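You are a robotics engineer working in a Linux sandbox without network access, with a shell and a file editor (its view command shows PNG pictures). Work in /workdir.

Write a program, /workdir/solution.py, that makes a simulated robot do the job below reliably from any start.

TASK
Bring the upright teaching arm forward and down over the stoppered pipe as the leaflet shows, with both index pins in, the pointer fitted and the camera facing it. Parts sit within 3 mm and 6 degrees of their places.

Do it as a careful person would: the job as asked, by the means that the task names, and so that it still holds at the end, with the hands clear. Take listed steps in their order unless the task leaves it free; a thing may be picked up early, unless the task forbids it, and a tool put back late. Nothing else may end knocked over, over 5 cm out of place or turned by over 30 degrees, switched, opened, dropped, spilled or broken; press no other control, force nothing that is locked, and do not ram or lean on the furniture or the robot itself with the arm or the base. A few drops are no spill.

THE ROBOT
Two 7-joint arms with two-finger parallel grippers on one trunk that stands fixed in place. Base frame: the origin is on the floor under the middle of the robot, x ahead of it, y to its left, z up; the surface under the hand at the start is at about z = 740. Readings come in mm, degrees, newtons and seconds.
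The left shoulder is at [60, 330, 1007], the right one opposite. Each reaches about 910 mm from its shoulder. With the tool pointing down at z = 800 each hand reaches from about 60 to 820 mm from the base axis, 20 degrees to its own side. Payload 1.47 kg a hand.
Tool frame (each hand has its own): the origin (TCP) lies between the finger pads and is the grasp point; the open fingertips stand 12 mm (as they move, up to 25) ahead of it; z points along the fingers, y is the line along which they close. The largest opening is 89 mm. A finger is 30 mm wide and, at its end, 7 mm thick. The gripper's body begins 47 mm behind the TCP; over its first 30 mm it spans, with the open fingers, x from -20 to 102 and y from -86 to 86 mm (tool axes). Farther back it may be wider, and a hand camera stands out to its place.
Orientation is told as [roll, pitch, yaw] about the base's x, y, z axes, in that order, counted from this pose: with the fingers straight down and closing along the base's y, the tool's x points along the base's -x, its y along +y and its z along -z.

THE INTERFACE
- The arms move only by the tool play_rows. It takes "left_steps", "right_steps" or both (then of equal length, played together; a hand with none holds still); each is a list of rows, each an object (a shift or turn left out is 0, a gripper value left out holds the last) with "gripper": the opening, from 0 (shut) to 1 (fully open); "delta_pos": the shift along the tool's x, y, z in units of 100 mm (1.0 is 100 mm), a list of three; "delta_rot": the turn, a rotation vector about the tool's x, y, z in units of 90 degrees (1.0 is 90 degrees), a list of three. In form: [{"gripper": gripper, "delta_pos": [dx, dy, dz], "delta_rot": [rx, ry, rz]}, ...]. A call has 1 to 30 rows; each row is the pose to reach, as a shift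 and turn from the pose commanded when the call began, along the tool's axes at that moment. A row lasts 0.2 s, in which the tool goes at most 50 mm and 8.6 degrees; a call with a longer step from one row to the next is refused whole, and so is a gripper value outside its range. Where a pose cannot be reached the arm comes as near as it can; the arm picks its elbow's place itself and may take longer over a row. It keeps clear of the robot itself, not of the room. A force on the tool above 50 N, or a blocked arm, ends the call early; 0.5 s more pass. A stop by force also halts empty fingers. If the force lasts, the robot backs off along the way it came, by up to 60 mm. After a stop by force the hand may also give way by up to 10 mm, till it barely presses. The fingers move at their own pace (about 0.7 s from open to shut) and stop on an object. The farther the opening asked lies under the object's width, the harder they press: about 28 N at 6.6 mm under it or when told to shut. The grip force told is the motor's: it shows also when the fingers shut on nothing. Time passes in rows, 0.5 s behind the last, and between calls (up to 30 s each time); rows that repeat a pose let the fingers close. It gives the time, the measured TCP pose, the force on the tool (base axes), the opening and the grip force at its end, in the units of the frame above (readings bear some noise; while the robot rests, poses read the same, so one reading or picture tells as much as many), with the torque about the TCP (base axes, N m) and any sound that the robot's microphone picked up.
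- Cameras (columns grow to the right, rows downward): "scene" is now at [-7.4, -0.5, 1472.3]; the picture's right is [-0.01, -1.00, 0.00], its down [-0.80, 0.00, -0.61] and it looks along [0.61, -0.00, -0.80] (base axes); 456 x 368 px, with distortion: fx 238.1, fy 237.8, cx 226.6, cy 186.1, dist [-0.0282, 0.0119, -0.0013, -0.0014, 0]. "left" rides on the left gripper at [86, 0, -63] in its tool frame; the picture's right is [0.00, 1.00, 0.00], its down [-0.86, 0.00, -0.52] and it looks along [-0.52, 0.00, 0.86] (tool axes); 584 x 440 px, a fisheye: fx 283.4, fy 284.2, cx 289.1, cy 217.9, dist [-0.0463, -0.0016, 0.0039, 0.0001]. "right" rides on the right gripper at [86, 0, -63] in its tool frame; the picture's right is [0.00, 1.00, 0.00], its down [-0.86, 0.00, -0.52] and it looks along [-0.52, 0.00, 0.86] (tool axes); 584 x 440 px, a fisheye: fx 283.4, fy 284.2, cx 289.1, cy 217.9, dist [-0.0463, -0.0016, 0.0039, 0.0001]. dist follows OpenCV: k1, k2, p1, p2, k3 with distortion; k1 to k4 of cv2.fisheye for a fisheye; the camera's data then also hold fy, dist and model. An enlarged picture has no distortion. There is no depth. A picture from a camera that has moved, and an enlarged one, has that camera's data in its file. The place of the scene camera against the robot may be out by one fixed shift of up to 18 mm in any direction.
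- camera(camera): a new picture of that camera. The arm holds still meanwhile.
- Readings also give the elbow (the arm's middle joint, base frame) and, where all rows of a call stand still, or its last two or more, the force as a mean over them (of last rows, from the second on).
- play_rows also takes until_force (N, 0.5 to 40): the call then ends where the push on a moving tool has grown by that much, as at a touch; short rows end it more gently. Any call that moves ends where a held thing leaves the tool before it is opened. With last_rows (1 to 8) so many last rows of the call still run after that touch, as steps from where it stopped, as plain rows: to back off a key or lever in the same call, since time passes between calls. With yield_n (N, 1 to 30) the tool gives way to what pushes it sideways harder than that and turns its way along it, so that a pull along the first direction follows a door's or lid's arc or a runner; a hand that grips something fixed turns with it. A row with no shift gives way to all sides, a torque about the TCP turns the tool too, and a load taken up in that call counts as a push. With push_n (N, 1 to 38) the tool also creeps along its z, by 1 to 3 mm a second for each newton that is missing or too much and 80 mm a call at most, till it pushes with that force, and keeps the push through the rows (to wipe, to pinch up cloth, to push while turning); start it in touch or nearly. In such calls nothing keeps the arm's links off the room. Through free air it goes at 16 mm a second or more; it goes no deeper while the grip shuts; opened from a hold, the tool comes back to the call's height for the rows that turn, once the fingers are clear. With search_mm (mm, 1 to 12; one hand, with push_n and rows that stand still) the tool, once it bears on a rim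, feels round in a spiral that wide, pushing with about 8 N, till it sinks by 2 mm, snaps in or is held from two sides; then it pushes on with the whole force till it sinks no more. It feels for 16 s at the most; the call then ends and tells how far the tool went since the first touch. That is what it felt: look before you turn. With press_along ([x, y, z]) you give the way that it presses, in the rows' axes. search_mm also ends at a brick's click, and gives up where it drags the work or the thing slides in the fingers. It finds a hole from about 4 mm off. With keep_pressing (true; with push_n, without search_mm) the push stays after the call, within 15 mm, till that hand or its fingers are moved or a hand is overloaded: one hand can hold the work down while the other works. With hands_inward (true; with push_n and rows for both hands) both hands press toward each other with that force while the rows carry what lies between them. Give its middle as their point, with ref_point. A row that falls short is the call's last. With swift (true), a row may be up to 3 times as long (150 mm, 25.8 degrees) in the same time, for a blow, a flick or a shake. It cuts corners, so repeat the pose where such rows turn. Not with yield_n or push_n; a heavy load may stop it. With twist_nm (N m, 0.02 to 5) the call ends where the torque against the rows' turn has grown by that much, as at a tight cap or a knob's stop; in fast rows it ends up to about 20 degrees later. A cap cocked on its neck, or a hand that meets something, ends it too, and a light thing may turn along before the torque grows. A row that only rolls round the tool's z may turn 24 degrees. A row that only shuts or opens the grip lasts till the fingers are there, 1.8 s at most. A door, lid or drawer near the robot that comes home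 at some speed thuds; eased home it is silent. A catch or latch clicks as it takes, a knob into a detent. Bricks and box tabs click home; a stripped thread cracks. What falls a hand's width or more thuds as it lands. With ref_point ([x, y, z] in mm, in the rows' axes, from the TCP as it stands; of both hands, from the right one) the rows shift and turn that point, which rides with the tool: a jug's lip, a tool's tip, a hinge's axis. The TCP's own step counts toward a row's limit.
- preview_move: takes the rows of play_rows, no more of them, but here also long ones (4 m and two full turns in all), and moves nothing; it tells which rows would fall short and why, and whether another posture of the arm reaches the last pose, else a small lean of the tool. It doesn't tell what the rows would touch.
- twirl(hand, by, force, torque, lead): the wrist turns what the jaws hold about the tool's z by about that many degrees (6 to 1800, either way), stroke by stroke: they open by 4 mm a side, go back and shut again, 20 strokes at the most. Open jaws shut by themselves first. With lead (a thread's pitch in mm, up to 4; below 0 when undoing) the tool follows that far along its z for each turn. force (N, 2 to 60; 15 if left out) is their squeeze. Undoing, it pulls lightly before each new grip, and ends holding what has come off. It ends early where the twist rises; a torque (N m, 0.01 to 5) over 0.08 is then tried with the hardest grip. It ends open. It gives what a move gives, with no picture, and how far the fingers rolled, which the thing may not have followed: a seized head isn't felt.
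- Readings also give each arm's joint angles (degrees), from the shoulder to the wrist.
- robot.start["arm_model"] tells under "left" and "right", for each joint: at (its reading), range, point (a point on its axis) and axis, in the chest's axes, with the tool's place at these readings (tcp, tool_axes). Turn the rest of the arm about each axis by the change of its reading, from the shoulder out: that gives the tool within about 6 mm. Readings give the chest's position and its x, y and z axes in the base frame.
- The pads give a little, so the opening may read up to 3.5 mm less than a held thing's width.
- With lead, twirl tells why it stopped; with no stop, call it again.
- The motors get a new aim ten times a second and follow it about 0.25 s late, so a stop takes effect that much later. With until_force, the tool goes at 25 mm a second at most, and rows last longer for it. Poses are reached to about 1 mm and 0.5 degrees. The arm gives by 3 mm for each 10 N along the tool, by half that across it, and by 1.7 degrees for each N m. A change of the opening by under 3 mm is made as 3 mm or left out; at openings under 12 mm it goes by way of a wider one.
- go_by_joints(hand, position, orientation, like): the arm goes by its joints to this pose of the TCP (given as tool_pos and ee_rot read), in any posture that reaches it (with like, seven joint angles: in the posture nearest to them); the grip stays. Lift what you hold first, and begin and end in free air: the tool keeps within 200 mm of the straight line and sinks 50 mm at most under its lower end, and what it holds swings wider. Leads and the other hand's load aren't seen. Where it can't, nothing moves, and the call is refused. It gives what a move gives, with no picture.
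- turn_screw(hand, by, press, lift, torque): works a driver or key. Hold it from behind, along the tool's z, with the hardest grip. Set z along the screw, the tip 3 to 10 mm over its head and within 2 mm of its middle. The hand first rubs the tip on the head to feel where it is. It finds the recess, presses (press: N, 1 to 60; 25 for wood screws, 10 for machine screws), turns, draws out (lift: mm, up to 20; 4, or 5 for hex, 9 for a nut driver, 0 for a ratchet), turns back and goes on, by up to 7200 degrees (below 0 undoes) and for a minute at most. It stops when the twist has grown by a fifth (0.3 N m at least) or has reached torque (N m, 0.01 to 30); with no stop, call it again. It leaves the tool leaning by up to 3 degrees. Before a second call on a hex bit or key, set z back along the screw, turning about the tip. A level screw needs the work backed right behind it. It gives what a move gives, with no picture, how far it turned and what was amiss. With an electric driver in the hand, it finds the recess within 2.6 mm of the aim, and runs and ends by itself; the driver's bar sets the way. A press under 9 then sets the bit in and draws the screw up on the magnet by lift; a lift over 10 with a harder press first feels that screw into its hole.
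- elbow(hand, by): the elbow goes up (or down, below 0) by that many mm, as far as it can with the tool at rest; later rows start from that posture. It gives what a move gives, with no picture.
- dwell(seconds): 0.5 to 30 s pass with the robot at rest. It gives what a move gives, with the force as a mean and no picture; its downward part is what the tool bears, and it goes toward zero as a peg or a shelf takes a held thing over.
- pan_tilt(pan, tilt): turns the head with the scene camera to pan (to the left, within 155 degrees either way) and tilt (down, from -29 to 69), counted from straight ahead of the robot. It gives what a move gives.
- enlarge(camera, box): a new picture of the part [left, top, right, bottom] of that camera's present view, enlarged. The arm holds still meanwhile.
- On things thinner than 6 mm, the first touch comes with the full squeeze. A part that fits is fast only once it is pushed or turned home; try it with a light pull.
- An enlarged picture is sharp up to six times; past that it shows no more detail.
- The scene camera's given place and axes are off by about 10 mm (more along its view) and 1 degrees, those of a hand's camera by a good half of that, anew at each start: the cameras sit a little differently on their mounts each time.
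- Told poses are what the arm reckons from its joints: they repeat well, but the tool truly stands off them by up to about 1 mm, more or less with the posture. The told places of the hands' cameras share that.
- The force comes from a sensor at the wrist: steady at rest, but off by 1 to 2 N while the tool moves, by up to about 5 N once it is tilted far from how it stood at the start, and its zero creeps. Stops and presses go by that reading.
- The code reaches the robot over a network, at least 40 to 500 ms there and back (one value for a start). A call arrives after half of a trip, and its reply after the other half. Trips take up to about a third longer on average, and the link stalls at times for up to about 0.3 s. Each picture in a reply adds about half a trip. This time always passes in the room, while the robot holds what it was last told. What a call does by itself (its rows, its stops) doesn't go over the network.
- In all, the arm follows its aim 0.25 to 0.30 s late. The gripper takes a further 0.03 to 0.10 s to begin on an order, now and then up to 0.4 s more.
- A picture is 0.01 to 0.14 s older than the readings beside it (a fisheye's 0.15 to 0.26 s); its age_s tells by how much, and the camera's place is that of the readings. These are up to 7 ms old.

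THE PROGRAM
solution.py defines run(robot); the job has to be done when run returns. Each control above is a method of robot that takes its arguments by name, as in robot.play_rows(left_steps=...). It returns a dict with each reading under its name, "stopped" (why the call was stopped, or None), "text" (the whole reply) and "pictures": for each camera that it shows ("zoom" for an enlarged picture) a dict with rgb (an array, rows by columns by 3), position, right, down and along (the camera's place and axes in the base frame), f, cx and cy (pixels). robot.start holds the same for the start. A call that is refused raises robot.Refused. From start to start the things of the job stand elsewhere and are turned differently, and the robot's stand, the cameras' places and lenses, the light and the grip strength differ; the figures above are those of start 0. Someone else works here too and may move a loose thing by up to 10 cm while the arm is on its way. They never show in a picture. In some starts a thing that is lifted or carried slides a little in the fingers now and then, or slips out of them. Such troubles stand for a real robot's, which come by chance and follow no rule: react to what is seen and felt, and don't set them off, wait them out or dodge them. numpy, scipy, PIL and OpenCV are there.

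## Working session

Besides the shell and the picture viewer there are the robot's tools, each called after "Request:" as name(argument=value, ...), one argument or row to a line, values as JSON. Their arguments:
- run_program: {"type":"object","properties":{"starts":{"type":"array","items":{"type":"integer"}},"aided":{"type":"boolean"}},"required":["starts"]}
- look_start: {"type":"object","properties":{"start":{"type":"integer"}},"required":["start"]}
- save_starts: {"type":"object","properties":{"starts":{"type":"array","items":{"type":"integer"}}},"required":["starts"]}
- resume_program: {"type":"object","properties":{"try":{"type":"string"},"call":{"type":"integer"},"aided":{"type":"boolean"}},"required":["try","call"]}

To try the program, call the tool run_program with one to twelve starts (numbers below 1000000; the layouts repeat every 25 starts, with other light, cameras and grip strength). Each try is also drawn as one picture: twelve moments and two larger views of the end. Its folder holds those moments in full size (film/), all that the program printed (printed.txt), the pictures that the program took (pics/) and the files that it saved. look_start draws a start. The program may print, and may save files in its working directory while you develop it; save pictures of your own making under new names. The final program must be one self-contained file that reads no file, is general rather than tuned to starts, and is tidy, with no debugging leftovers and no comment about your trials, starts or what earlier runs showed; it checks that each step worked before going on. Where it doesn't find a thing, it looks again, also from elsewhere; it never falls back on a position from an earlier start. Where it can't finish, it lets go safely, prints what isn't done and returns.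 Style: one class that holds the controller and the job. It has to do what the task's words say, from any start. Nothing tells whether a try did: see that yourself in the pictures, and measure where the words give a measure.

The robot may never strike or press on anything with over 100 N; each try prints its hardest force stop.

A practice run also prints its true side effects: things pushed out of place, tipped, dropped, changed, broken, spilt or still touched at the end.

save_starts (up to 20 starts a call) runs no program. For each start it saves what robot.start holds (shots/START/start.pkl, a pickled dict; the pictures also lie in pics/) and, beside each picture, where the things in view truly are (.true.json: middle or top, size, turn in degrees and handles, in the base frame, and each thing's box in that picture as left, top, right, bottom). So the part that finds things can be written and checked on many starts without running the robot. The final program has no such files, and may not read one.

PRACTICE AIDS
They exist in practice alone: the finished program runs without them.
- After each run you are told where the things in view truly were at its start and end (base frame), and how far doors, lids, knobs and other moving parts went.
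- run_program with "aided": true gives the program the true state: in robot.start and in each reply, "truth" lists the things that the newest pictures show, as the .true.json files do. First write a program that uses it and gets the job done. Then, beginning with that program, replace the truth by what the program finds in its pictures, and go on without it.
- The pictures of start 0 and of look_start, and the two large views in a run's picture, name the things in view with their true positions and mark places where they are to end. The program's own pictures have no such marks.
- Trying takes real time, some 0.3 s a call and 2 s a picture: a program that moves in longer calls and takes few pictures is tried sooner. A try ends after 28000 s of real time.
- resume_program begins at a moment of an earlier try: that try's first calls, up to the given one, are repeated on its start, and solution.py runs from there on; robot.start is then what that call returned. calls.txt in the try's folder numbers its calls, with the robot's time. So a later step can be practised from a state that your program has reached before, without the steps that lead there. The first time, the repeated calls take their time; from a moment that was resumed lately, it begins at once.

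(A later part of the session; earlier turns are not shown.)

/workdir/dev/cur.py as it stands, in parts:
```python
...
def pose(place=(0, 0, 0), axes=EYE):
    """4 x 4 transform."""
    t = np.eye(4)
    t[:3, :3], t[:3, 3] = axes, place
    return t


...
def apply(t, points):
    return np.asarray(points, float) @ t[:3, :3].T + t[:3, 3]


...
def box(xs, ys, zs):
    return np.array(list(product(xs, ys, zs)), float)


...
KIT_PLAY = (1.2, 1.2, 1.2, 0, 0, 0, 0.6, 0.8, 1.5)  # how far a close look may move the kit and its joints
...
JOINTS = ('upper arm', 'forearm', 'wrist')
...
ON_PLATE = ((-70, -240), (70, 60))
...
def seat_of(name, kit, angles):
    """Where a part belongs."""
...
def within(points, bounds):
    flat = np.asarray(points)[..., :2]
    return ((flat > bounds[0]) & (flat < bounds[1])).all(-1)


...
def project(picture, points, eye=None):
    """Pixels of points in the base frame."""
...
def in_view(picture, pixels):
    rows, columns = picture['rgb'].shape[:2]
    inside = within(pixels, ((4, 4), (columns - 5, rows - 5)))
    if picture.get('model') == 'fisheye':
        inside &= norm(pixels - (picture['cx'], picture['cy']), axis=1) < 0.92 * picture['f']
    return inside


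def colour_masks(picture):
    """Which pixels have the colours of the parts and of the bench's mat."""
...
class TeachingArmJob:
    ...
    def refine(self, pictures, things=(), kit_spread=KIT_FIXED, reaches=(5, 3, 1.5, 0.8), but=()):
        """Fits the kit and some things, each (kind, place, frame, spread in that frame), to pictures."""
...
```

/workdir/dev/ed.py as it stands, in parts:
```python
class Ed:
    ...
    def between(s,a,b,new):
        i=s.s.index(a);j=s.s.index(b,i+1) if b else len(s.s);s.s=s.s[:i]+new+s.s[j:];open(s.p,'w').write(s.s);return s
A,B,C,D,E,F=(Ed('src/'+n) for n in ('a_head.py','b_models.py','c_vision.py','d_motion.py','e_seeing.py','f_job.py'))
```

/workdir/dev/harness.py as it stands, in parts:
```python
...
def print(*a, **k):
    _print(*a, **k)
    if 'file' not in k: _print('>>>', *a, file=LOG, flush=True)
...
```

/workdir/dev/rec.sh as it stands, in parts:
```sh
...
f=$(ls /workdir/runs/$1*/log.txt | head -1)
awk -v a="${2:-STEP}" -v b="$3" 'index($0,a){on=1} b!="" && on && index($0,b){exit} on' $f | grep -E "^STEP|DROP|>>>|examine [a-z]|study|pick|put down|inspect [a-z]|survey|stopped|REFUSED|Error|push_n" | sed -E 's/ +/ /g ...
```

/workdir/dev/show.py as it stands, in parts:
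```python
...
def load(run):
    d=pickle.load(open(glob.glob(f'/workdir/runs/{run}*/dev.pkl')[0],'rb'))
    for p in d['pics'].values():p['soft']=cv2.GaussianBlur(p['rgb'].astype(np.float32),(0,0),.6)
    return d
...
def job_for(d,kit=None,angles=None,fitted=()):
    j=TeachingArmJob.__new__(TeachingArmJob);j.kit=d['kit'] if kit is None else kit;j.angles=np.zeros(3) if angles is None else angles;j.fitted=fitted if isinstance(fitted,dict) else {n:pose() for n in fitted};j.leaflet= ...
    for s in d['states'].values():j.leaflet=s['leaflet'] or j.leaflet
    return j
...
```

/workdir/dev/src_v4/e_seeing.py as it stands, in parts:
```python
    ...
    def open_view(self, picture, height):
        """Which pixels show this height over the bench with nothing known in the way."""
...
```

```bash
cd /workdir; export OMP_NUM_THREADS=1; python3 - <<'X'
exec(open('dev/ed.py').read())
E.between('''        top, mat = box((-18, 0, 18), range(-15, 86, 10), (28,))''','''        places = [pose((*pointer[:2, 3], self.kit[2, 3])''','''        top = box((-18, 0, 18), range(-15, 86, 10), (28,))
        mat = np.where(self.open_view(picture, 0), colour_masks(picture)['mat'], 0.5)

        def bare(place):
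            points = apply(place, top)
            pixels, over = project(picture, points), within(apply(inv(self.kit), points), ON_PLATE)
            seen = in_view(picture, pixels)
            columns, rows = pixels[seen].round().astype(int).T
            return mat[rows, columns].sum() + 0.5 * (~seen).sum() + over.sum()

''')
X
cat dev/ed.py; grep -n "def find_holder" -A18 src/e_seeing.py; cat dev/t_sur.py
```

```text
class Ed:
    def __init__(s,p):s.p='/workdir/'+p;s.s=open(s.p).read()
    def rep(s,a,b,n=1):
        assert s.s.count(a)>=1,('missing',a)
        assert n==0 or s.s.count(a)==n,('count',s.s.count(a),a)
        s.s=s.s.replace(a,b);open(s.p,'w').write(s.s);return s
    def between(s,a,b,new):
        i=s.s.index(a);j=s.s.index(b,i+1) if b else len(s.s);s.s=s.s[:i]+new+s.s[j:];open(s.p,'w').write(s.s);return s
A,B,C,D,E,F=(Ed('src/'+n) for n in ('a_head.py','b_models.py','c_vision.py','d_motion.py','e_seeing.py','f_job.py'))
254:    def find_holder(self, picture, pointer):
255-        """Turns the holder about the pointer that stands in it till its top shows least of the mat."""
256-        top = box((-18, 0, 18), range(-15, 86, 10), (28,))
257-        mat = np.where(self.open_view(picture, 0), colour_masks(picture)['mat'], 0.5)
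258-
259-        def bare(place):
260-            points = apply(place, top)
261-            pixels, over = project(picture, points), within(apply(inv(self.kit), points), ON_PLATE)
262-            seen = in_view(picture, pixels)
263-            columns, rows = pixels[seen].round().astype(int).T
264-            return mat[rows, columns].sum() + 0.5 * (~seen).sum() + over.sum()
265-
266-        places = [pose((*pointer[:2, 3], self.kit[2, 3]), turn(Z, yaw)) for yaw in range(0, 360, 4)]
267-        self.holder = moved(min(places, key=bare), HOLDER)
268-
269-    def refine(self, pictures, things=(), kit_spread=KIT_FIXED, reaches=(5, 3, 1.5, 0.8), but=()):
270-        """Fits the kit and some things, each (kind, place, frame, spread in that frame), to pictures."""
271-        def unpack(x):
272-            return self.kit @ nudge(x), self.angles + x[6:9], [
# replay the first survey of recorded runs and compare with the truth
exec(open('/workdir/dev/t_ref.py').read().split("if __name__=='__main__':\n  S")[0])
import time
def one(f):
    run=f.split('/')[-2];d=load(run);j=job_for(d);n1=sorted(d['states'])[1]
    P=[p for n,p in d['pics'].items() if p['camera']!='scene' and n<=n1];T={}
    for p in P:
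        p['eye']=p['tool']@d['eye'][p['camera']]
        for t in p['truth']:
            if t['name'].split()[-1] in PARTS:T[t['name'],tuple(np.round(np.array(t['centre'])/5))]=true_place(t,d['kit'][2,3])
    t0=time.time();j.survey(*P);out=[];T=list(T.values());used=set()
    for s,k,pl in j.loose:
        e=[norm(middle_of(k,pl)-middle_of(*t)) if t[0]==k else 999 for t in T];i=int(np.argmin(e))
        ok=e[i]<15;used|={i for i,x in enumerate(e) if x<15}
        ang=angle_between(pl[:3,2],T[i][1][:3,2]) if k!='camera' else apart(pl,T[i][1])[1]
        out.append('%s%.2f/%.0f'%(k[:3],s,e[i])+('/%.0fdeg'%ang if ang>15 else '') if ok else 'PHANTOM %s %.2f %s'%(k,s,middle_of(k,pl).round()))
    return '%s %.0fs '%(run,time.time()-t0)+' '.join(out)+' '+' '.join('MISS %s %s'%(t[0],middle_of(*t).round()) for i,t in enumerate(T) if i not in used)
from multiprocessing import Pool
with Pool(2) as P:
    for l in P.imap(one,sorted(glob.glob('/workdir/runs/%s*/dev.pkl'%sys.argv[1]))):print(l,flush=True)
```

```bash
cd /workdir; awk '/STEP install pointer/{on=1} /STEP true_up/{if(on)exit} on' runs/031_start27/log.txt | sed -E 's/ +/ /g; s/ J \[[^]]*\]//; s/array//g; s/np.float64//g; s/[()]//g; s/\.0\b//g; s/\. / /g; s/\[ /[/g' | grep -vE "^ #.* go " | cut -c1-190 | head -90
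```

```text
STEP install pointer call 386
 pick pointer 'right', [0., 1., 0.], 0, 0, 40 0.7s
 #389 t708 pl r 1 [608.6 -318.6 920.7] [-0 0 0.] F [0.3 0 -0.4] op 40 
 fit70 examine [390] ['pointer', [-0.7, -0.1, -0 , -0.6, 0.2, 0 ]] share [82.9 0 0 0 0 ]
 fit71 examine [390] ['pointer', [-1.2, 0.4, -0 , -0.6, 0.2, 0 ]] share [82.9 0 0 0 0 ]
 examine pointer share 0.83 pics [390] [607.1 -318.3 797.7] tilt 1 [0 0.] TRUE [[607, -318, 797], -70, 1]
 #391 t710 pl r 3 [607.1 -318 901.4] [-0 0 0.] F [0.3 0 -0.4] op 40 
 #392 t713 pl r 13 {'until_force': 6} [607.5 -317.6 855.9] [-0 0 0.] F [0.3 0.2 -0.3] op 40 
 #393 t714 pl r 1 [607.5 -317.5 856 ] [-0 0 0.] F [0.4 0.1 -0.2] op 23 
 #394 t716 pl r 1 [607.5 -317.5 856 ] [-0 0 0.] F [0.2 0.2 -0.4] op 18 
 #395 t718 pl r 8 [607.4 -318 911.3] [-0 0 0.] F [0.3 0 -0.5] op 18 
 DROP pointer from [618.2 -214.6 871.2] pace 19
 #397 t726 pl r 4 [623.1 -210.8 991.6] [-0 2 -57.] F [0.5 -0.1 -0.3] op 27.7 heard: thud
 #398 t727 pl r 1 [623 -210.7 991.7] [-0 2 -57.] F [0.5 0 -0.3] op 0 
>>> Trying again: the pointer slipped out of the fingers.
 #400 t731 pl r 1 [571.1 -204.7 953 ] [0 6 0.] F [0.3 0.1 -0.2] op 88.9 
 survey [401] cam0.75[490, -154, 752]/90 poi0.53[730, -231, 751]/86 TRUE [[694, -251, 747], -49, 86]
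 pick pointer 'right', [0.5, -0.9, 0 ], 40, -12, 28.000000000000007 1.8s
 #404 t738 pl r 1 [674.8 -262.6 822 ] [0 40 -150.] F [0.3 0.1 -0.2] op 27.7 
 fit72 examine [405] ['pointer', [-0.6, -0.7, -0 , 0.1, -0.1, -0.5]] share [42.1 0 0 0 0 ]
 fit73 examine [405] ['pointer', [-0.8, -0.3, -0 , 0 , -0 , 0.4]] share [25 0 0 0 0.]
 fit74 examine [405] ['pointer', [-0.8, -0 , -0 , 0 , -0 , -1.4]] share [31.6 0 0 0 0 ]
 fit75 examine [405] ['pointer', [-0.3, 0.2, -0 , -0.1, 0.2, 0.2]] share [42.1 0 0 0 0 ]
 fit76 examine [405] ['pointer', [-0.3, 0.1, -0 , -0 , 0.1, -0 ]] share [26.1 0 0 0 0 ]
 fit77 examine [405] ['pointer', [-0.4, 0.5, -0 , 0 , -0 , -0.6]] share [32.5 0 0 0 0 ]
 examine pointer share 0.42 pics [405] [766.2 -210 748.3] tilt 86 [-0.9 -0.5] TRUE [[694, -251, 747], -49, 86]
 study pointer [730.3 -230.6 751.1]
 #409 t749 pl r 1 [648.9 -226 840.7] [1 -32 -1.] F [0.3 0 -0.2] op 88.6 
 survey [410, 416, 423] cam0.75[490, -154, 752]/90 poi0.74[730, -231, 751]/86 TRUE [[694, -251, 747], -49, 86]
 fit78 examine [411, 417, 424] ['pointer', [-2.1, -1.9, -1 , 1.7, -2.2, 3.9]] share [31.8 0 0 0 0 ]
 fit79 examine [411, 417, 424] ['pointer', [-2.1, -1.5, 0.3, 0.1, -0.5, 2.1]] share [35.8 0 0 0 0 ]
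 fit80 examine [411, 417, 424] ['pointer', [-1.9, -1.7, 0.8, 0.6, -1 , 5.6]] share [16.8 0 0 0 0 ]
 fit81 examine [411, 417, 424] ['pointer', [-0.1, -1 , -0.1, 1.4, -2.8, 1.1]] share [36.2 0 0 0 0 ]
 fit82 examine [411, 417, 424] ['pointer', [-0.3, -0.5, -0 , 2.4, -0.6, 0.3]] share [27.2 0 0 0 0 ]
 fit83 examine [411, 417, 424] ['pointer', [-0.3, -0.8, 0.2, 2.9, 1.7, 2.2]] share [33.2 0 0 0 0 ]
 fit84 examine [411, 417, 424] ['pointer', [0.1, -0 , -0.2, -1.2, -4.7, 1.3]] share [39.1 0 0 0 0 ]
 fit85 examine [411, 417, 424] ['pointer', [0.3, 0.4, -0.3, 0 , -2.9, 0.3]] share [27.8 0 0 0 0 ]
 fit86 examine [411, 417, 424] ['pointer', [0.1, -0.1, -0.2, -3.1, -1.4, 2.6]] share [29.9 0 0 0 0 ]
 fit87 examine [411, 417, 424] ['pointer', [0.3, -0.3, -0.1, -0.6, -4.4, 1.3]] share [38.8 0 0 0 0 ]
 fit88 examine [411, 417, 424] ['pointer', [0.2, -0.2, 0.3, 1.3, -0.9, 0.4]] share [27.6 0 0 0 0 ]
 fit89 examine [411, 417, 424] ['pointer', [0.2, -0.4, -0.2, -2.3, -0.8, 2.5]] share [31.2 0 0 0 0 ]
 examine pointer share 0.39 pics [411, 417, 424] [766.1 -209.4 750.5] tilt 89 [-0.9 -0.5] TRUE [[694, -251, 747], -49, 86]
 pick pointer 'right', [0.5, -0.9, 0 ], 40, -12, 27.9677115735903 1.1s
 #427 t776 pl r 1 [676 -263.7 822.1] [0 40 -149.] F [0.2 0.3 -0.1] op 28.1 
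 fit90 examine [428] ['pointer', [-0.6, -0.7, -0 , 0.1, -0.2, -0 ]] share [38.6 0 0 0 0 ]
 fit91 examine [428] ['pointer', [-0.3, -0.8, -0 , -0 , 0 , 0.4]] share [28.7 0 0 0 0 ]
 fit92 examine [428] ['pointer', [-0.8, -0.1, -0 , 0 , -0.1, -3.1]] share [25.6 0 0 0 0 ]
 fit93 examine [428] ['pointer', [-0.2, 0.6, -0 , -0 , -0 , -1.3]] share [41.2 0 0 0 0 ]
 fit94 examine [428] ['pointer', [0.2, 0.4, -0 , 0 , -0 , 0.1]] share [27.8 0 0 0 0 ]
 fit95 examine [428] ['pointer', [-0.6, 1.6, -0 , -0 , 0 , -4.2]] share [27 0 0 0 0.]
 examine pointer share 0.41 pics [428] [766.3 -209.5 750.5] tilt 89 [-0.9 -0.5] TRUE [[694, -251, 747], -49, 86]
 #429 t779 pl r 3 [686.9 -257.5 806.8] [0 40 -149.] F [0.3 0.3 -0.2] op 28.1 
 #430 t782 pl r 13 {'until_force': 6} [712 -242 772.] [0 40 -149.] F [0.2 0.3 -0.1] op 28.1 
 #431 t783 pl r 1 [711.9 -242.1 772 ] [0 40 -149.] F [0 0.2 -0.3] op 23 
 #432 t784 pl r 1 [712 -242.1 772 ] [0 40 -149.] F [0.1 0.3 -0.3] op 17.6 
 #433 t787 pl r 8 [711.7 -242.6 827.5] [0 40 -149.] F [0 0.3 -0.6] op 17.6 
 fit96 sight [440] ['pointer', [-0.1, 0.4, 0.5, -0.2, 1.8, 0.5]] share [13.5 0 0 0 0 ]
 fit97 sight [440] ['pointer', [-1.7, 0.4, -3.6, -0.3, 3.3, 0.6]] share [14.1 0 0 0 0 ]
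 fit98 sight [440] ['pointer', [2.8, 0.4, 3.2, -0.2, 2.2, 0.6]] share [11.4 0 0 0 0 ]
 fit99 sight [440] ['pointer', [0 , 0.5, -0.9, -0.1, 9.1, 0.1]] share [10.8 0 0 0 0 ]
 fit100 sight [440] ['pointer', [-0.2, 0.4, 0.8, -0.2, -9.1, 0.7]] share [12.8 0 0 0 0 ]
 fit101 sight [440] ['pointer', [0., -0., -0., 0., 0., -0.]] share [0 0 0 0 0.]
 fit102 sight [440] ['pointer', [-6.2, 0.2, -0.4, -0.2, 1.6, 0.6]] share [13.3 0 0 0 0 ]
 fit103 sight [440] ['pointer', [-1.9, 0.5, -3 , 0 , 1.4, -0.1]] share [5.6 0 0 0 0 ]
 fit104 sight [440] ['pointer', [-0.9, 0.4, -3 , -0.1, -8.5, 0.6]] share [12.8 0 0 0 0 ]
 fit105 sight [440] ['pointer', [1.5, 0.4, 2.8, -0 , 2.9, 0.1]] share [10.1 0 0 0 0 ]
 fit106 sight [440] ['pointer', [1.6, -0.1, 3.5, 0.1, -2.6, -0.2]] share [6.1 0 0 0 0 ]
 fit107 sight [440] ['pointer', [2.2, 0.7, -0.2, -0.4, 5.3, 0.8]] share [13.6 0 0 0 0 ]
 fit108 sight [440] ['pointer', [0 , -4.3, -0.2, 0.2, 0.1, -0.5]] share [2.1 0 0 0 0 ]
 fit109 sight [440] ['pointer', [-0.1, 0.5, 0.1, -0 , -0.1, 0.1]] share [2.9 0 0 0 0 ]
 fit110 sight [440] ['pointer', [-0.8, 0.5, -0.7, -0.2, 1.4, 0.6]] share [6.4 0 0 0 0 ]
 fit111 sight [440] ['pointer', [3.4, -0.5, 2.5, -0 , 3.4, 0.2]] share [8.5 0 0 0 0 ]
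 fit112 sight [440] ['pointer', [0 , -3.4, -0.2, 0.2, 0.1, -0.5]] share [0.6 0 0 0 0 ]
 fit113 sight [440] ['pointer', [-2 , 0.4, 1.4, -0 , -1.4, 0.1]] share [3.4 0 0 0 0 ]
 fit114 sight [440] ['pointer', [-6.5, 0.2, -1.1, -0.1, -8.9, 0.7]] share [12.2 0 0 0 0 ]
 fit115 sight [440] ['pointer', [1.5, 0.3, 0.3, -0 , 4.1, -0.1]] share [7.5 0 0 0 0 ]
 fit116 sight [440] ['pointer', [3.2, 0.4, 1.5, -0.1, -7.9, 0.4]] share [11.1 0 0 0 0 ]
 fit117 sight [440] ['pointer', [0.1, -4.5, -0.2, 0.3, 0.1, -0.2]] share [2.5 0 0 0 0 ]
 fit118 sight [440] ['pointer', [-0 , -4.3, -0.2, 0.1, 0.1, -0.6]] share [2.4 0 0 0 0 ]
 fit119 sight [440] ['pointer', [-0.2, 0.5, 0.1, -0 , -0.2, 0.1]] share [4.6 0 0 0 0 ]
 fit120 sight [440] ['pointer', [0 , 0.5, -0 , -0 , -0.1, 0.1]] share [3.5 0 0 0 0 ]
 fit121 sight [440] ['pointer', [-1.6, -0.5, -0.1, -0 , 7.1, 0 ]] share [10.7 0 0 0 0 ]
 fit122 sight [440] ['pointer', [-1.8, -0.4, -0.8, -0 , 1.6, -0.1]] share [4.9 0 0 0 0 ]
 fit123 sight [440] ['pointer', [-1.4, 0.2, -1.3, -0 , 1.2, 0 ]] share [6.2 0 0 0 0 ]
 fit124 sight [440] ['pointer', [-1.2, 0.3, 2.1, -0 , -1.7, 0.2]] share [6 0 0 0 0.]
 fit125 sight [440] ['pointer', [-4.3, 0.1, -3.4, -0 , -0.3, 0.1]] share [7 0 0 0 0.]
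 fit126 sight [440] ['pointer', [0 , 0.5, -1.4, -0 , -0.5, 0.1]] share [6.6 0 0 0 0 ]
 fit127 sight [440] ['pointer', [1.7, 0.3, 0.9, -0 , 1.2, -0 ]] share [8.1 0 0 0 0 ]
 fit128 sight [440] ['pointer', [1.9, 0.1, 2.3, -0.1, -2.6, 0.3]] share [5.9 0 0 0 0 ]
 fit129 sight [440] ['pointer', [2.8, -0 , 2.1, -0 , 1.6, 0 ]] share [7.7 0 0 0 0 ]
```

```bash
cd /workdir; export OMP_NUM_THREADS=1; awk '/STEP install pointer/{on=1} /STEP true_up/{if(on)exit} on' runs/031_start27/log.txt | sed -E 's/ +/ /g; s/ J \[[^]]*\]//; s/array//g; s/np.float64//g; s/[()]//g; s/\.0\b//g; s/\. / /g; s/\[ /[/g' | grep -vE "^ #.* go |^ fit.* share \[[0-3]?[0-9][. ]" | cut -c1-170 | sed -n 34,75p; python3 dev/show.py s.7 c4 031_start27 p401 f72 f87 f96
```

```text
 #432 t784 pl r 1 [712 -242.1 772 ] [0 40 -149.] F [0.1 0.3 -0.3] op 17.6 
 #433 t787 pl r 8 [711.7 -242.6 827.5] [0 40 -149.] F [0 0.3 -0.6] op 17.6 
 #441 t807 pl r 5 {'until_force': 5} [363.7 14.9 779.1] [0 36 -165.] F [0.3 0.3 -0.7] op 17.6 
 #442 t810 pl r 14 {'until_force': 2.5} [363.8 14.9 772.6] [0 36 -165.] F [0.2 0.3 0.1] op 17.6 stopped in row 12 right hand: the force on the tool changed by as much as 
 #443 t812 pl r 1 [363.7 14.9 772.6] [0 36 -165.] F [0.1 0.2 -0.3] op 22.3 
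 #444 t813 pl r 1 [363.8 15 772.6] [0 36 -165.] F [0.1 0.2 -0.2] op 42.5 
 #445 t815 pl r 8 [325.8 4.5 824.3] [0 36 -165.] F [0.3 0.2 -0.3] op 42.5 
 put down pointer [383.1 19.9 751.1] tilt 86
 pick pointer 'right', [-0.3, 1 , -0 ], 0, 0, 39.965259213669285 0.7s
 #448 t824 pl r 1 [383.2 19.7 832.8] [-0 0 15.] F [0.3 0 -0.1] op 39.2 
 fit141 examine [449] ['pointer', [-0.8, -0.3, 0 , -0 , -0 , 0.8]] share [59.8 0 0 0 0 ]
 fit142 examine [449] ['pointer', [-0.7, -0 , 0 , 0 , -0.1, -8.2]] share [53 0 0 0 0.]
 examine pointer share 0.60 pics [449] [343.5 7.7 748.2] tilt 86 [1 0.3] TRUE [[344, 10, 747], -60, 86]
 pick pointer 'right', [0.3, -1 , -0 ], 0, 0, 39.99999933910627 0.5s
 fit147 examine [453] ['pointer', [-0.6, -0.2, -0 , 0.1, -0.4, -0.3]] share [52.6 0 0 0 0 ]
 fit148 examine [453] ['pointer', [-0.6, -0.2, -0 , 0.2, -0.4, -10.3]] share [53.7 0 0 0 0 ]
 fit150 examine [453] ['pointer', [0.2, 0.3, -0 , 0.1, -0.4, -1.1]] share [52.6 0 0 0 0 ]
 fit151 examine [453] ['pointer', [0.2, 0.3, -0 , 0.2, -0.5, -11.1]] share [53.7 0 0 0 0 ]
 examine pointer share 0.54 pics [453] [343.5 8.8 747.9] tilt 86 [1 0.3] TRUE [[344, 10, 747], -60, 86]
 study pointer [383.4 19 751.1]
 #459 t847 pl l 1 [317.5 19.1 840.3] [-0 -24 -0.] F [0.2 0 1.2] op 88.9 
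 survey [460, 464, 469] cam0.75[490, -154, 752]/90 poi0.64[384, 20, 751]/86 TRUE [[344, 10, 747], -60, 86]
 fit153 examine [461, 465, 470] ['pointer', [-0.1, -0.4, -0.5, -8.4, -1.7, -2.6]] share [78.7 0 0 0 0 ]
 fit155 examine [461, 465, 470] ['pointer', [-0.2, -0.3, -1 , -5 , 1.4, 3.5]] share [43 0 0 0 0.]
 fit156 examine [461, 465, 470] ['pointer', [-0.1, -0.2, -0.5, 0.1, -2.2, -1.4]] share [63.2 0 0 0 0 ]
 fit158 examine [461, 465, 470] ['pointer', [-0.7, -0.2, -0.8, -3.9, 1.6, 3.5]] share [40.6 0 0 0 0 ]
 fit159 examine [461, 465, 470] ['pointer', [0 , 0 , -0.5, -6.8, -1.3, -2.5]] share [78.7 0 0 0 0 ]
 fit161 examine [461, 465, 470] ['pointer', [-0.1, 0.1, -1 , -2 , 1.8, 3.6]] share [41.7 0 0 0 0 ]
 fit162 examine [461, 465, 470] ['pointer', [0.8, 0.6, -0.8, -26.2, -5.9, -4.6]] share [79.7 0 0 0 0 ]
 fit164 examine [461, 465, 470] ['pointer', [0.5, 0.8, -0.9, 1.6, 2.1, 3 ]] share [43.1 0 0 0 0 ]
 examine pointer share 0.80 pics [461, 465, 470] [343.7 10.3 748 ] tilt 87 [1 0.2] TRUE [[344, 10, 747], -60, 86]
 pick pointer 'right', [0.2, -1 , -0 ], 0, 0, 39.784968441593975 0.5s
 fit165 examine [477] ['pointer', [-0.6, -0.2, -0 , 0 , -0.1, -0.3]] share [60 0 0 0 0.]
 fit166 examine [477] ['pointer', [-0.6, -0.2, -0 , 0.2, -0.4, -10.3]] share [61.1 0 0 0 0 ]
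 fit168 examine [477] ['pointer', [-1.1, -0.1, 0 , -0.1, -0.1, 1.8]] share [58.9 0 0 0 0 ]
 fit169 examine [477] ['pointer', [-1.1, -0.1, 0 , -0 , -0.2, -8.2]] share [57.3 0 0 0 0 ]
 examine pointer share 0.61 pics [477] [343.6 9.1 747.9] tilt 86 [1 0.3] TRUE [[344, 10, 747], -60, 86]
 #478 t881 pl r 3 [383.3 19.2 812.7] [0 -0 -164.] F [0.4 0.3 -0.1] op 39.2 
 #479 t885 pl r 13 {'until_force': 6} [383.6 19.2 768.5] [0 -0 -164.] F [0.5 -0.1 -0.2] op 39.2 
 #480 t886 pl r 1 [383.6 19.3 768.4] [0 -0 -164.] F [0.4 0 -0.2] op 23 
 #481 t887 pl r 1 [383.6 19.2 768.4] [0 -0 -164.] F [0.4 -0.4 -0.1] op 17.6 
 #482 t890 pl r 8 [383.6 19.3 823 ] [0 -0 -164.] F [0.1 -0.2 -0.9] op 17.6 
```

View /workdir/m.png

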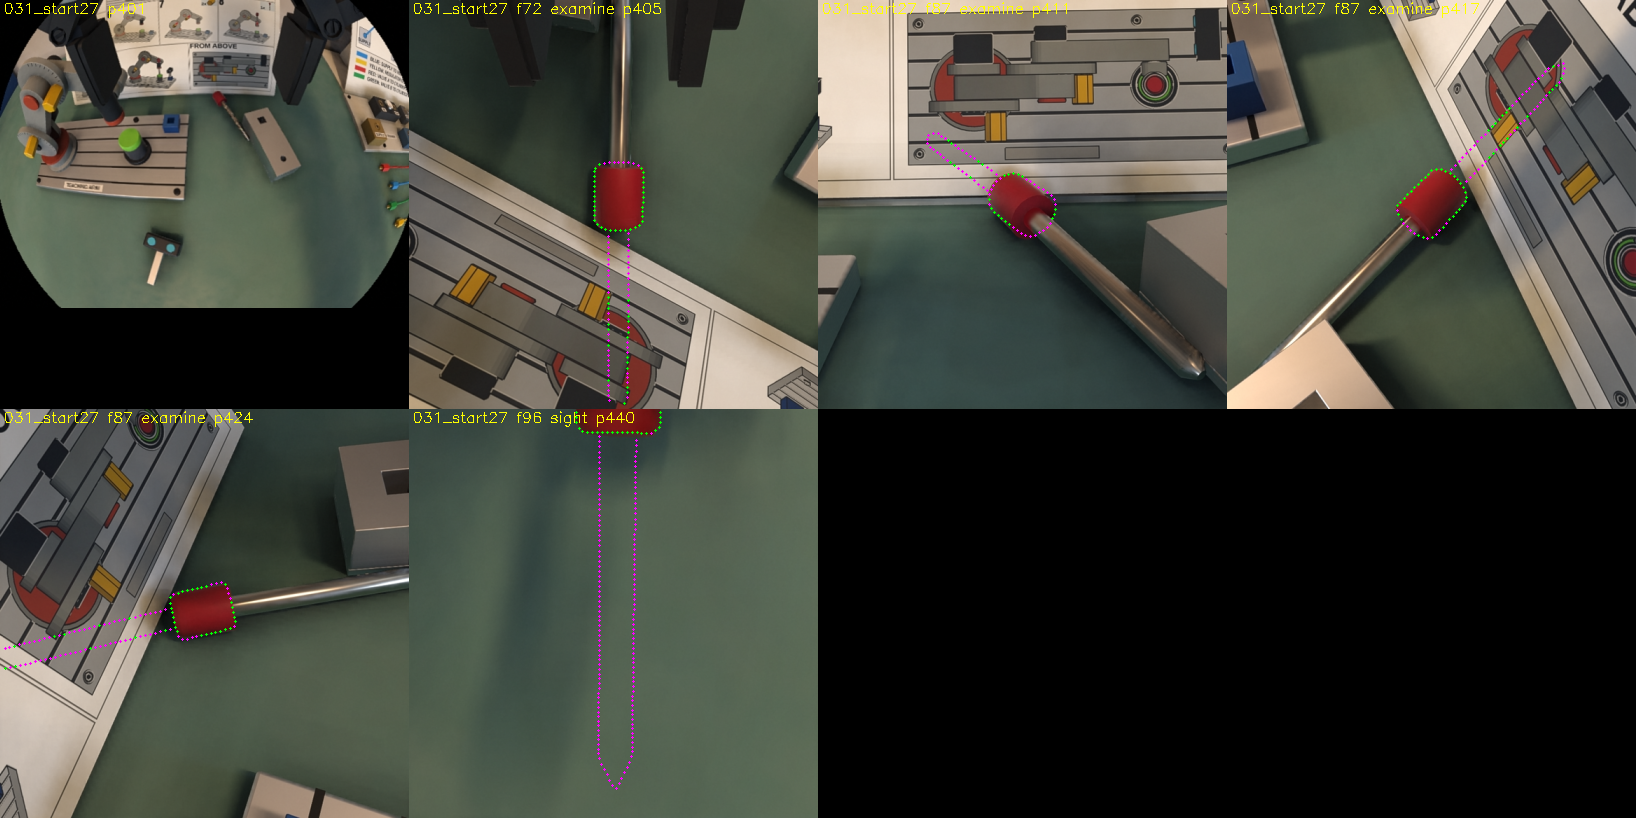

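```bash
cd /workdir; export OMP_NUM_THREADS=1; awk '/STEP install pointer/{on=1} /STEP true_up/{if(on)exit} on' runs/031_start27/log.txt | sed -E 's/ +/ /g; s/ J \[[^]]*\]//; s/array//g; s/np.float64//g; s/[()]//g; s/\.0\b//g; s/\. / /g; s/\[ /[/g' | grep -vE "^ #.* go |^ fit.* share \[[0-3]?[0-9][. ]" | cut -c1-170 | sed -n 76,104p
```

```text
 fit171 sight [488] ['pointer', [0.9, 0.1, 0 , -0 , -1.5, -2 ]] kit [0.4 0.4 -0.3] [40.2 70.5 70.6] share [76.1 83.3 30.3 69 44.4]
 fit172 sight [488] ['pointer', [0.5, 0.1, 0.3, -0.1, -1.5, -1.9]] kit [0.4 0.4 -0.3] [40.2 70.5 70.6] share [71.8 82 30.3 69 44.4]
 #489 t901 pl r 4 [606.1 -107 989.3] [-26 87 154.] F [0.4 0.3 -0.4] op 17.6 
 fit173 sight [490] ['pointer', [0.6, -0.1, -0.4, -0 , 0 , -0.1]] kit [0.2 0.6 -0.5] [40.3 70.3 70.1] share [77 78.3 20.7 82.4 66.7]
 fit174 sight [490] ['pointer', [0.1, -0 , -0 , -0 , -0 , 0 ]] kit [0.2 0.6 -0.5] [40.3 70.3 70.1] share [70.3 78.3 20.7 82.9 66.7]
 #491 t902 pl r 2 [606 -105.8 986.3] [-18 87 162.] F [0.2 0.1 -0.5] op 17.6 
 #492 t904 pl r 5 [606 -105.9 980.3] [-18 87 163.] F [0.3 0.1 -0.5] op 17.6 
 #493 t906 pl r 21 {'until_force': 4} [605.3 -105.5 969 ] [-17 87 163.] F [0.2 0.1 -0.3] op 17.6 stopped in row 7 right hand: the force on the tool changed by as much as 
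 #494 t909 pl r 8 [605.8 -105.6 1000.6] [-18 87 162.] F [0.4 0.3 -0.8] op 17.6 
>>> Trying again: the pointer did not go in.
 fit175 sight [497] ['pointer', [1.2, -0.2, -0.8, 0 , 0.1, -0.1]] kit [-0.7 0.4 -0.4] [40.3 70.5 70.2] share [83.1 10.9 31 44.1 13 ]
 fit176 sight [497] ['pointer', [-0 , -0 , -0 , 0 , -0.1, 0 ]] kit [-0.7 0.4 -0.4] [40.3 70.5 70.2] share [77.5 10.9 31 44.1 13 ]
 #498 t914 pl r 3 [604.9 -105.9 989.3] [-18 87 162.] F [0.2 0.3 -0.5] op 17.6 
 fit177 sight [499] ['pointer', [0.9, -0.1, -0.6, 0 , 0 , -0.1]] kit [-0.5 0.4 -0.6] [40.5 70.7 70.3] share [77.3 16 32.3 45.7 15.4]
 fit178 sight [499] ['pointer', [0.1, 0 , 0 , -0 , -0 , 0.1]] kit [-0.5 0.4 -0.6] [40.5 70.7 70.3] share [77 16 32.3 45.7 15.4]
 #500 t915 pl r 2 [605 -106.9 984.9] [-26 87 154.] F [0.3 0.1 -0.6] op 17.6 
 #501 t917 pl r 5 [605.2 -107 979.4] [-26 87 154.] F [0.4 0.4 -0.6] op 17.6 
 #502 t920 pl r 21 {'until_force': 4} [604.7 -107.2 965.4] [-26 87 154.] F [0 0.2 -0.5] op 17.6 stopped in row 8 right hand: the force on the tool changed by as much as w
 #503 t922 pl r 8 [605.3 -107.9 999.4] [-27 87 154.] F [0.5 0.2 -0.8] op 17.6 
>>> Trying again: the pointer did not go in.
 fit179 sight [506] ['pointer', [0.8, -0.1, -0.6, 0 , -0.2, -0.2]] kit [-0.7 0.3 -0.5] [40.6 70.8 70.2] share [85.9 12.8 25 40 9.1]
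 fit180 sight [506] ['pointer', [0 , -0 , -0.1, 0 , -0.3, -0.1]] kit [-0.7 0.3 -0.5] [40.6 70.8 70.2] share [77.5 12.8 25 40 9.1]
 #507 t927 pl r 3 [605 -108 987.] [-33 87 148.] F [0.1 0.1 -0.6] op 17.6 
 fit181 sight [508] ['pointer', [0.5, -0.1, -0.3, -0 , 0.1, -0 ]] kit [-0.9 0.3 -0.6] [40.7 71 70.4] share [77.3 13 22.6 38.9 12 ]
 fit182 sight [508] ['pointer', [0.1, -0 , -0 , 0 , 0 , 0 ]] kit [-0.9 0.3 -0.6] [40.7 71 70.4] share [70.7 13 22.6 38.9 12 ]
 #509 t929 pl r 2 [605.3 -109.1 983.7] [-40 87 140.] F [0.1 0.3 -0.5] op 17.6 
 #510 t931 pl r 6 [605.3 -108.1 977.9] [-40 87 140.] F [0 0 -0.4] op 17.6 
 #511 t933 pl r 21 {'until_force': 4} [604.2 -108.4 965.1] [-40 87 140.] F [0.1 0.2 -0.6] op 17.6 stopped in row 8 right hand: the force on the tool changed by as much as
 #512 t936 pl r 8 [604.5 -109.6 996.1] [-40 87 140.] F [0.3 0 -0.6] op 17.6 
```

```bash
cd /workdir; export OMP_NUM_THREADS=1; python3 dev/show.py s.8 c4 031_start27 f172 f174 f176 f178; grep -m3 -A1 "#493 " runs/031_start27/log.txt | cut -c1-400; python3 - <<'X'
exec(open('/workdir/dev/show.py').read().split("if __name__")[0])
d=load('031_start27')
for k in (172,174,176):
    F=d['fits'][k];p=d['pics'][F['pics'][0]];pl=F['out'][2][0]
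    print('fit tip',pl[:3,3],'axis',pl[:3,2],'mid',apply(pl,(0,0,52.5)),[ (t['centre'],t.get('tilt'),t.get('yaw'),t.get('now')) for t in p['truth'] if 'pointer' in t['name'] or 'wrist' in t['name']], 'seat',apply(seat_of('pointer',F['out'][0],F['out'][1]),(0,0,83)))
X
```

```text
  #493 t906 pl r 21 {'until_force': 4} [ 605.3 -105.5  969. ] [-17.  87. 163.] F [ 0.2  0.1 -0.3] op 17.6 J [47, 10, -14, 135, -140, 57, 161]  stopped in row 7 (right hand): the force on the tool changed by as much as was asked; the commanded pose now lies on the row's line, as far along as t 
  #494 t909 pl r 8  [ 605.8 -105.6 1000.6] [-18.  87. 162.] F [ 0.4  0.3 -0.8] op 17.6 J [47, 5, -14, 135, -139, 54, 157]   
fit tip [ 621.23 -107.82  907.97] axis [0.02 0.02 1.  ] mid [ 622.48 -106.76  960.45] [([623.0, -108.0, 960.0], 2, -11.0, None), ([627.0, -104.0, 866.0], None, None, 70.7)] seat [ 623.67 -104.2   883.75]
fit tip [ 623.84 -104.54  895.22] axis [-0.   -0.02  1.  ] mid [ 623.74 -105.74  947.7 ] [([625.0, -107.0, 947.0], 1, -11.0, None), ([627.0, -104.0, 866.0], None, None, 70.7)] seat [ 623.43 -104.08  883.55]
fit tip [ 623.45 -104.91  906.09] axis [-0.   -0.01  1.  ] mid [ 623.38 -105.67  958.59] [([624.0, -106.0, 958.0], 1, -11.0, None), ([627.0, -104.0, 857.0], None, None, 70.6)] seat [ 622.58 -104.21  883.14]
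```

View /workdir/m.png

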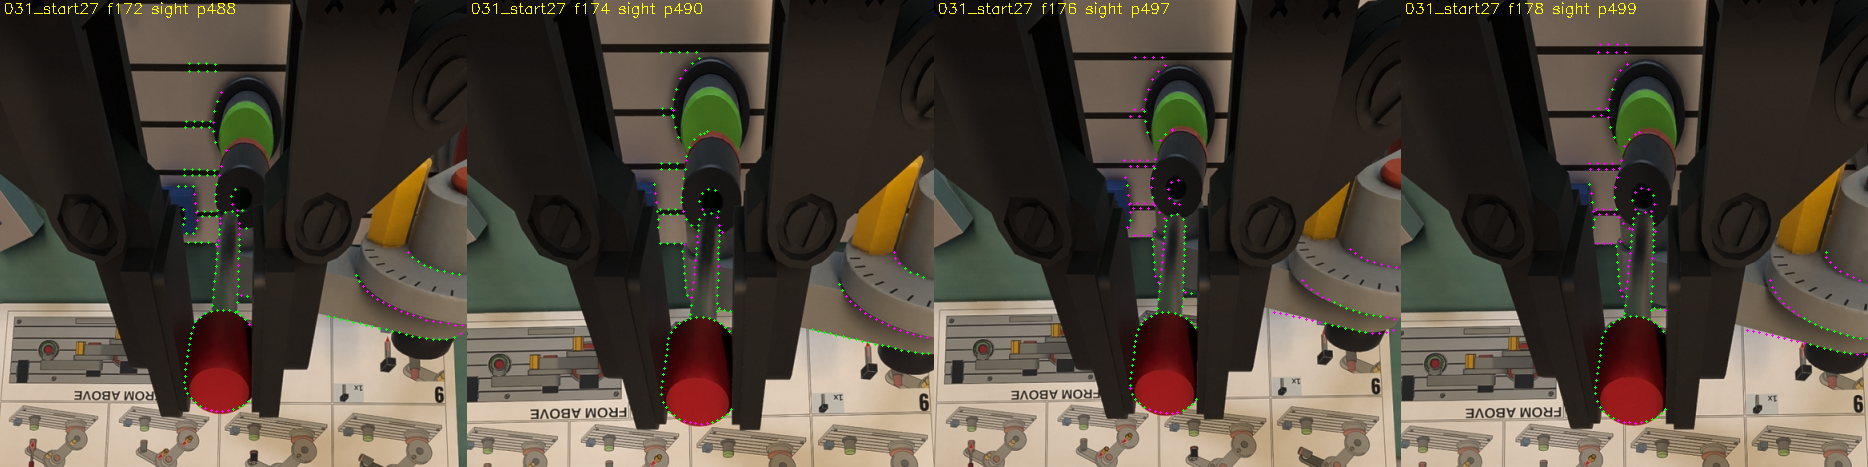

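```bash
cd /workdir; export OMP_NUM_THREADS=1; python3 - <<'X'
exec(open('/workdir/dev/show.py').read().split("if __name__")[0])
d=load('031_start27')
for k in (174,176,178,180,182):
    F=d['fits'][k];p=d['pics'][F['pics'][0]];pl=F['out'][2][0]
    print(k,p['n'],p.get('age_s'),[ (t['name'][-8:],t['centre'],t.get('now')) for t in p['truth'] if 'teaching' in t['name'] or 'pipe' in t['name']])
    j=job_for(d,F['kit'],F['angles'],F['fitted'])
    for sp,re in (((1.2,1.2,1.2,0,0,0,0.6,0.8,1.5),(5,3,1.5,.8)),((2,2,2,0.3,0.3,0.3,2,2,2),(8,5,3,1.5,.8))):
        o=j.refine([p],F['things'],sp,re,F['but']);print('   ',(inv(F['kit'])@o.kit)[:3,3],o.angles,o.shares,o.places[0][:3,3]-apply(seat_of('pointer',o.kit,o.angles),(0,0,83)))
X
```

```text
174 490 0.23 [('ice pipe', [623.0, -105.0, 770.0], None), (' stopper', [623.0, -105.0, 788.0], None), (' forearm', [657.0, -49.0, 893.0], 70.2), ('ng wrist', [627.0, -104.0, 866.0], 70.7), ('pper arm', [628.0, 12.0, 879.0], 39.9)]
    [ 0.19  0.62 -0.46] [40.26 70.31 70.14] [0.7  0.78 0.21 0.83 0.67] [ 0.42 -0.46 11.66]
    [0.06 0.69 0.01] [40.02 69.94 70.36] [0.7  0.77 0.66 0.85 0.74] [ 1.02 -0.68  9.78]
176 497 0.248 [('ice pipe', [623.0, -105.0, 770.0], None), (' stopper', [623.0, -105.0, 788.0], None), (' forearm', [657.0, -50.0, 888.0], 72.0), ('ng wrist', [627.0, -104.0, 857.0], 70.6), ('pper arm', [628.0, 10.0, 878.0], 41.8)]
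    [-0.66  0.45 -0.44] [40.3  70.52 70.18] [0.77 0.11 0.31 0.44 0.13] [ 0.87 -0.7  22.95]
    [ 0.16  0.51 -0.19] [41.84 71.64 70.13] [0.77 0.72 0.63 0.82 0.68] [ 0.43  0.44 25.24]
178 499 0.238 [('ice pipe', [623.0, -105.0, 770.0], None), (' stopper', [623.0, -105.0, 788.0], None), (' forearm', [657.0, -50.0, 888.0], 72.0), ('ng wrist', [627.0, -104.0, 857.0], 70.6), ('pper arm', [628.0, 10.0, 878.0], 41.8)]
    [-0.53  0.42 -0.55] [40.47 70.67 70.27] [0.77 0.16 0.32 0.46 0.15] [-0.18  0.22 12.97]
    [ 0.15  0.5  -0.12] [41.84 71.7  69.93] [0.77 0.82 0.63 0.85 0.64] [-0.4   1.16 14.32]
180 506 0.248 [('ice pipe', [623.0, -105.0, 770.0], None), (' stopper', [623.0, -105.0, 788.0], None), (' forearm', [657.0, -51.0, 886.0], 72.3), ('ng wrist', [627.0, -104.0, 855.0], 70.5), ('pper arm', [628.0, 10.0, 877.0], 42.4)]
    [-0.72  0.29 -0.49] [40.59 70.78 70.23] [0.77 0.13 0.25 0.4  0.09] [ 0.54 -0.94 23.24]
    [ 0.06  0.38 -0.04] [42.36 72.13 70.37] [0.77 0.77 0.59 0.8  0.68] [ 0.22  0.55 24.21]
182 508 0.241 [('ice pipe', [623.0, -105.0, 770.0], None), (' stopper', [623.0, -105.0, 788.0], None), (' forearm', [657.0, -51.0, 886.0], 72.3), ('ng wrist', [627.0, -104.0, 855.0], 70.5), ('pper arm', [628.0, 10.0, 877.0], 42.4)]
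    [-0.92  0.31 -0.63] [40.73 70.96 70.39] [0.71 0.13 0.23 0.39 0.12] [ 0.33 -0.54 12.19]
    [ 0.08  0.37 -0.31] [42.44 72.08 70.19] [0.71 0.81 0.6  0.82 0.75] [-0.17  0.84 12.56]
```

```bash
cd /workdir; export OMP_NUM_THREADS=1; cat > /tmp/f.py <<'X'
exec(open('/workdir/dev/show.py').read().split("if __name__")[0])
def one(f):
    run=f.split('/')[-2];d=load(run);out=[]
    Fs=d['fits']
    for k,F in enumerate(Fs):
        if F['who']!='sight' or not any(F['kit_spread']) or F['out'][3][0]<.4:continue
        if k+1<len(Fs) and Fs[k+1]['pics']==F['pics']:continue
        p=d['pics'][F['pics'][0]];kind=F['things'][0][0]
        if kind not in('pin','pointer'):continue
        name='pointer' if kind=='pointer' else 'elbow pin' if 'shoulder pin' in F['fitted'] else 'shoulder pin'
        j=job_for(d,F['kit'],F['angles'],F['fitted']);T=[t['now'] for w in JOINTS for t in p['truth'] if t['name'].endswith(w) and 'now' in t]
        r=[]
        for sp,re in ((KIT_PLAY,(5,3,1.5,.8)),((2,2,2,0.3,0.3,0.3,2,2,2),(8,5,3,1.5,.8))):
            o=j.refine([p],F['things'],sp,re,F['but']);s=seat_of(name,o.kit,o.angles)
            r.append((apply(inv(s),o.places[0][:3,3]),o.shares,o.angles-T if len(T)==3 else o.angles*np.nan))
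        out.append((run,k,name,r))
    return out
from multiprocessing import Pool
with Pool(2) as P:R=sum(P.map(one,sorted(glob.glob('/workdir/runs/02[6-9]*/dev.pkl')+glob.glob('/workdir/runs/031*/dev.pkl'))),[])
for name in ('shoulder pin','elbow pin','pointer'):
    r=[x[3] for x in R if x[2]==name];print(name,len(r))
    dd=np.array([a[0]-b[0] for a,b in r]);print(' diff rms',np.sqrt((dd**2).mean(0)),'max',abs(dd).max(0))
    for i in (0,1):print(' shares',np.mean([x[i][1] for x in r],0),'min',np.min([x[i][1] for x in r],0),'angle rms',np.sqrt(np.nanmean([x[i][2]**2 for x in r],0)),'max',np.nanmax([abs(x[i][2]) for x in r],0))
X
python3 /tmp/f.py
```

```text
shoulder pin 16
 diff rms [0.12 0.06 0.08] max [0.31 0.19 0.12]
 shares [0.79 0.89 0.2  0.   0.  ] min [0.68 0.85 0.   0.   0.  ] angle rms [0.05 0.08 0.13] max [0.09 0.14 0.26]
 shares [0.79 0.92 0.2  0.   0.  ] min [0.68 0.87 0.   0.   0.  ] angle rms [0.11 0.08 0.13] max [0.35 0.14 0.26]
elbow pin 14
 diff rms [0.05 0.03 0.12] max [0.1  0.07 0.29]
 shares [0.82 0.84 0.79 0.45 0.75] min [0.76 0.73 0.74 0.1  0.64] angle rms [0.05 0.13 0.22] max [0.11 0.21 0.42]
 shares [0.82 0.85 0.78 0.45 0.74] min [0.75 0.72 0.74 0.2  0.62] angle rms [0.06 0.13 0.27] max [0.13 0.24 0.45]
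pointer 22
 diff rms [0.47 1.22 1.23] max [1.59 2.89 3.87]
 shares [0.75 0.51 0.4  0.66 0.48] min [0.56 0.   0.   0.27 0.05] angle rms [0.97 0.75 0.27] max [1.81 1.52 0.56]
 shares [0.75 0.82 0.56 0.82 0.7 ] min [0.58 0.53 0.   0.62 0.31] angle rms [0.18 0.21 0.35] max [0.57 0.36 0.88]
```

```bash
cd /workdir; export OMP_NUM_THREADS=1; cat > /tmp/f.py <<'X'
exec(open('/workdir/dev/show.py').read().split("if __name__")[0])
def one(f):
    run=f.split('/')[-2];d=load(run);out=[]
    Fs=d['fits']
    for k,F in enumerate(Fs):
        if F['who'] not in('sight','inspect') or not any(F['kit_spread']) or F['out'][3][0]<.4:continue
        if k+1<len(Fs) and Fs[k+1]['pics']==F['pics']:continue
        p=d['pics'][F['pics'][0]];kind=F['things'][0][0]
        name=F['but'][0] if F['who']=='inspect' else kind if kind!='pin' else 'elbow pin' if 'shoulder pin' in F['fitted'] else 'shoulder pin'
        j=job_for(d,F['kit'],F['angles'],F['fitted']);T=[t['now'] for w in JOINTS for t in p['truth'] if t['name'].endswith(w) and 'now' in t]
        r=[]
        for sp,re in ((KIT_PLAY,(5,3,1.5,.8)),((1.5,1.5,1.5,0.2,0.2,0.2,1.5,1.5,1.5),(7,4,2,1.2,.8))):
            o=j.refine([p],F['things'],sp,re,F['but']);s=seat_of(name,o.kit,o.angles)
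            if len(o.places)>1:s=o.places[1]
            r.append((apply(inv(s),o.places[0][:3,3]),o.shares,o.angles-T if len(T)==3 else o.angles*np.nan))
        out.append((run,k,F['who']+' '+name,r))
    return out
from multiprocessing import Pool
with Pool(2) as P:R=sum(P.map(one,sorted(glob.glob('/workdir/runs/02[6-9]*/dev.pkl')+glob.glob('/workdir/runs/031*/dev.pkl'))),[])
for name in sorted({x[2] for x in R}):
    r=[x[3] for x in R if x[2]==name]
    dd=np.array([a[0]-b[0] for a,b in r]);print(name,len(r),' diff rms',np.sqrt((dd**2).mean(0)),'max',abs(dd).max(0))
    for i in (0,1):print('    shares',np.mean([x[i][1] for x in r],0),'angle rms',np.sqrt(np.nanmean([x[i][2]**2 for x in r],0)),'max',np.nanmax([abs(x[i][2]) for x in r],0))
X
python3 /tmp/f.py 2>&1 | grep -v -i warn
```

```text
inspect camera 5  diff rms [0.04 0.04 0.06] max [0.06 0.09 0.11]
    shares [0.84 0.88 0.   0.   0.59] angle rms [0.14 0.23 0.1 ] max [0.19 0.32 0.15]
    shares [0.84 0.88 0.   0.   0.62] angle rms [0.32 0.62 0.1 ] max [0.42 0.9  0.17]
inspect elbow pin 23  diff rms [0.04 0.05 0.13] max [0.1  0.12 0.29]
    shares [0.78 0.8  0.72 0.6  0.42] angle rms [0.08 0.12 0.38] max [0.2  0.22 0.66]
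    shares [0.78 0.81 0.72 0.6  0.42] angle rms [0.08 0.13 0.38] max [0.24 0.26 0.65]
inspect pipe 13  diff rms [0.01 0.02 0.04] max [0.03 0.05 0.12]
    shares [0.89 0.95 0.   0.   0.  ] angle rms [0. 0. 0.] max [0. 0. 0.]
    shares [0.88 0.96 0.   0.   0.  ] angle rms [0. 0. 0.] max [0. 0. 0.]
inspect pointer 6  diff rms [0.07 0.06 0.09] max [0.14 0.1  0.13]
    shares [0.79 0.94 0.65 0.88 0.75] angle rms [0.08 0.16 0.34] max [0.11 0.23 0.6 ]
    shares [0.8  0.94 0.66 0.89 0.76] angle rms [0.07 0.2  0.27] max [0.12 0.3  0.53]
inspect shoulder pin 8  diff rms [0.09 0.05 0.07] max [0.25 0.11 0.11]
    shares [0.85 0.86 0.52 0.   0.  ] angle rms [0.13 0.05 0.13] max [0.2  0.08 0.26]
    shares [0.84 0.86 0.53 0.   0.  ] angle rms [0.16 0.05 0.13] max [0.37 0.08 0.26]
inspect stopper 8  diff rms [0.02 0.04 0.05] max [0.04 0.06 0.07]
    shares [0.94 0.95 0.   0.   0.  ] angle rms [0. 0. 0.] max [0. 0. 0.]
    shares [0.94 0.95 0.   0.   0.  ] angle rms [0. 0. 0.] max [0. 0. 0.]
sight camera 10  diff rms [0.05 0.23 0.05] max [0.12 0.71 0.12]
    shares [0.95 0.85 0.   0.   0.03] angle rms [0.03 0.13 0.17] max [0.05 0.18 0.26]
    shares [0.95 0.85 0.   0.   0.03] angle rms [0.07 0.14 0.17] max [0.2  0.23 0.26]
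sight elbow pin 14  diff rms [0.05 0.03 0.09] max [0.08 0.08 0.2 ]
    shares [0.82 0.84 0.79 0.45 0.75] angle rms [0.05 0.13 0.22] max [0.11 0.21 0.42]
    shares [0.82 0.85 0.78 0.45 0.74] angle rms [0.05 0.13 0.22] max [0.12 0.21 0.41]
sight pipe 24  diff rms [1.63 0.99 0.12] max [7.96 4.85 0.45]
    shares [0.82 0.94 0.   0.   0.  ] angle rms [0. 0. 0.] max [0. 0. 0.]
    shares [0.82 0.94 0.   0.   0.  ] angle rms [0. 0. 0.] max [0. 0. 0.]
sight pointer 22  diff rms [0.68 1.12 1.24] max [1.93 2.27 3.8 ]
    shares [0.75 0.51 0.4  0.66 0.48] angle rms [0.97 0.75 0.27] max [1.81 1.52 0.56]
    shares [0.75 0.81 0.57 0.81 0.63] angle rms [0.2  0.33 0.26] max [0.53 0.75 0.55]
sight shoulder pin 16  diff rms [0.08 0.06 0.06] max [0.26 0.21 0.14]
    shares [0.79 0.89 0.2  0.   0.  ] angle rms [0.05 0.08 0.13] max [0.09 0.14 0.26]
    shares [0.79 0.91 0.2  0.   0.  ] angle rms [0.11 0.08 0.13] max [0.33 0.14 0.26]
sight stopper 16  diff rms [0.08 0.02 0.05] max [0.28 0.09 0.2 ]
    shares [0.87 0.89 0.95 0.   0.   0.  ] angle rms [0. 0. 0.] max [0. 0. 0.]
    shares [0.86 0.88 0.95 0.   0.   0.  ] angle rms [0. 0. 0.] max [0. 0. 0.]
```

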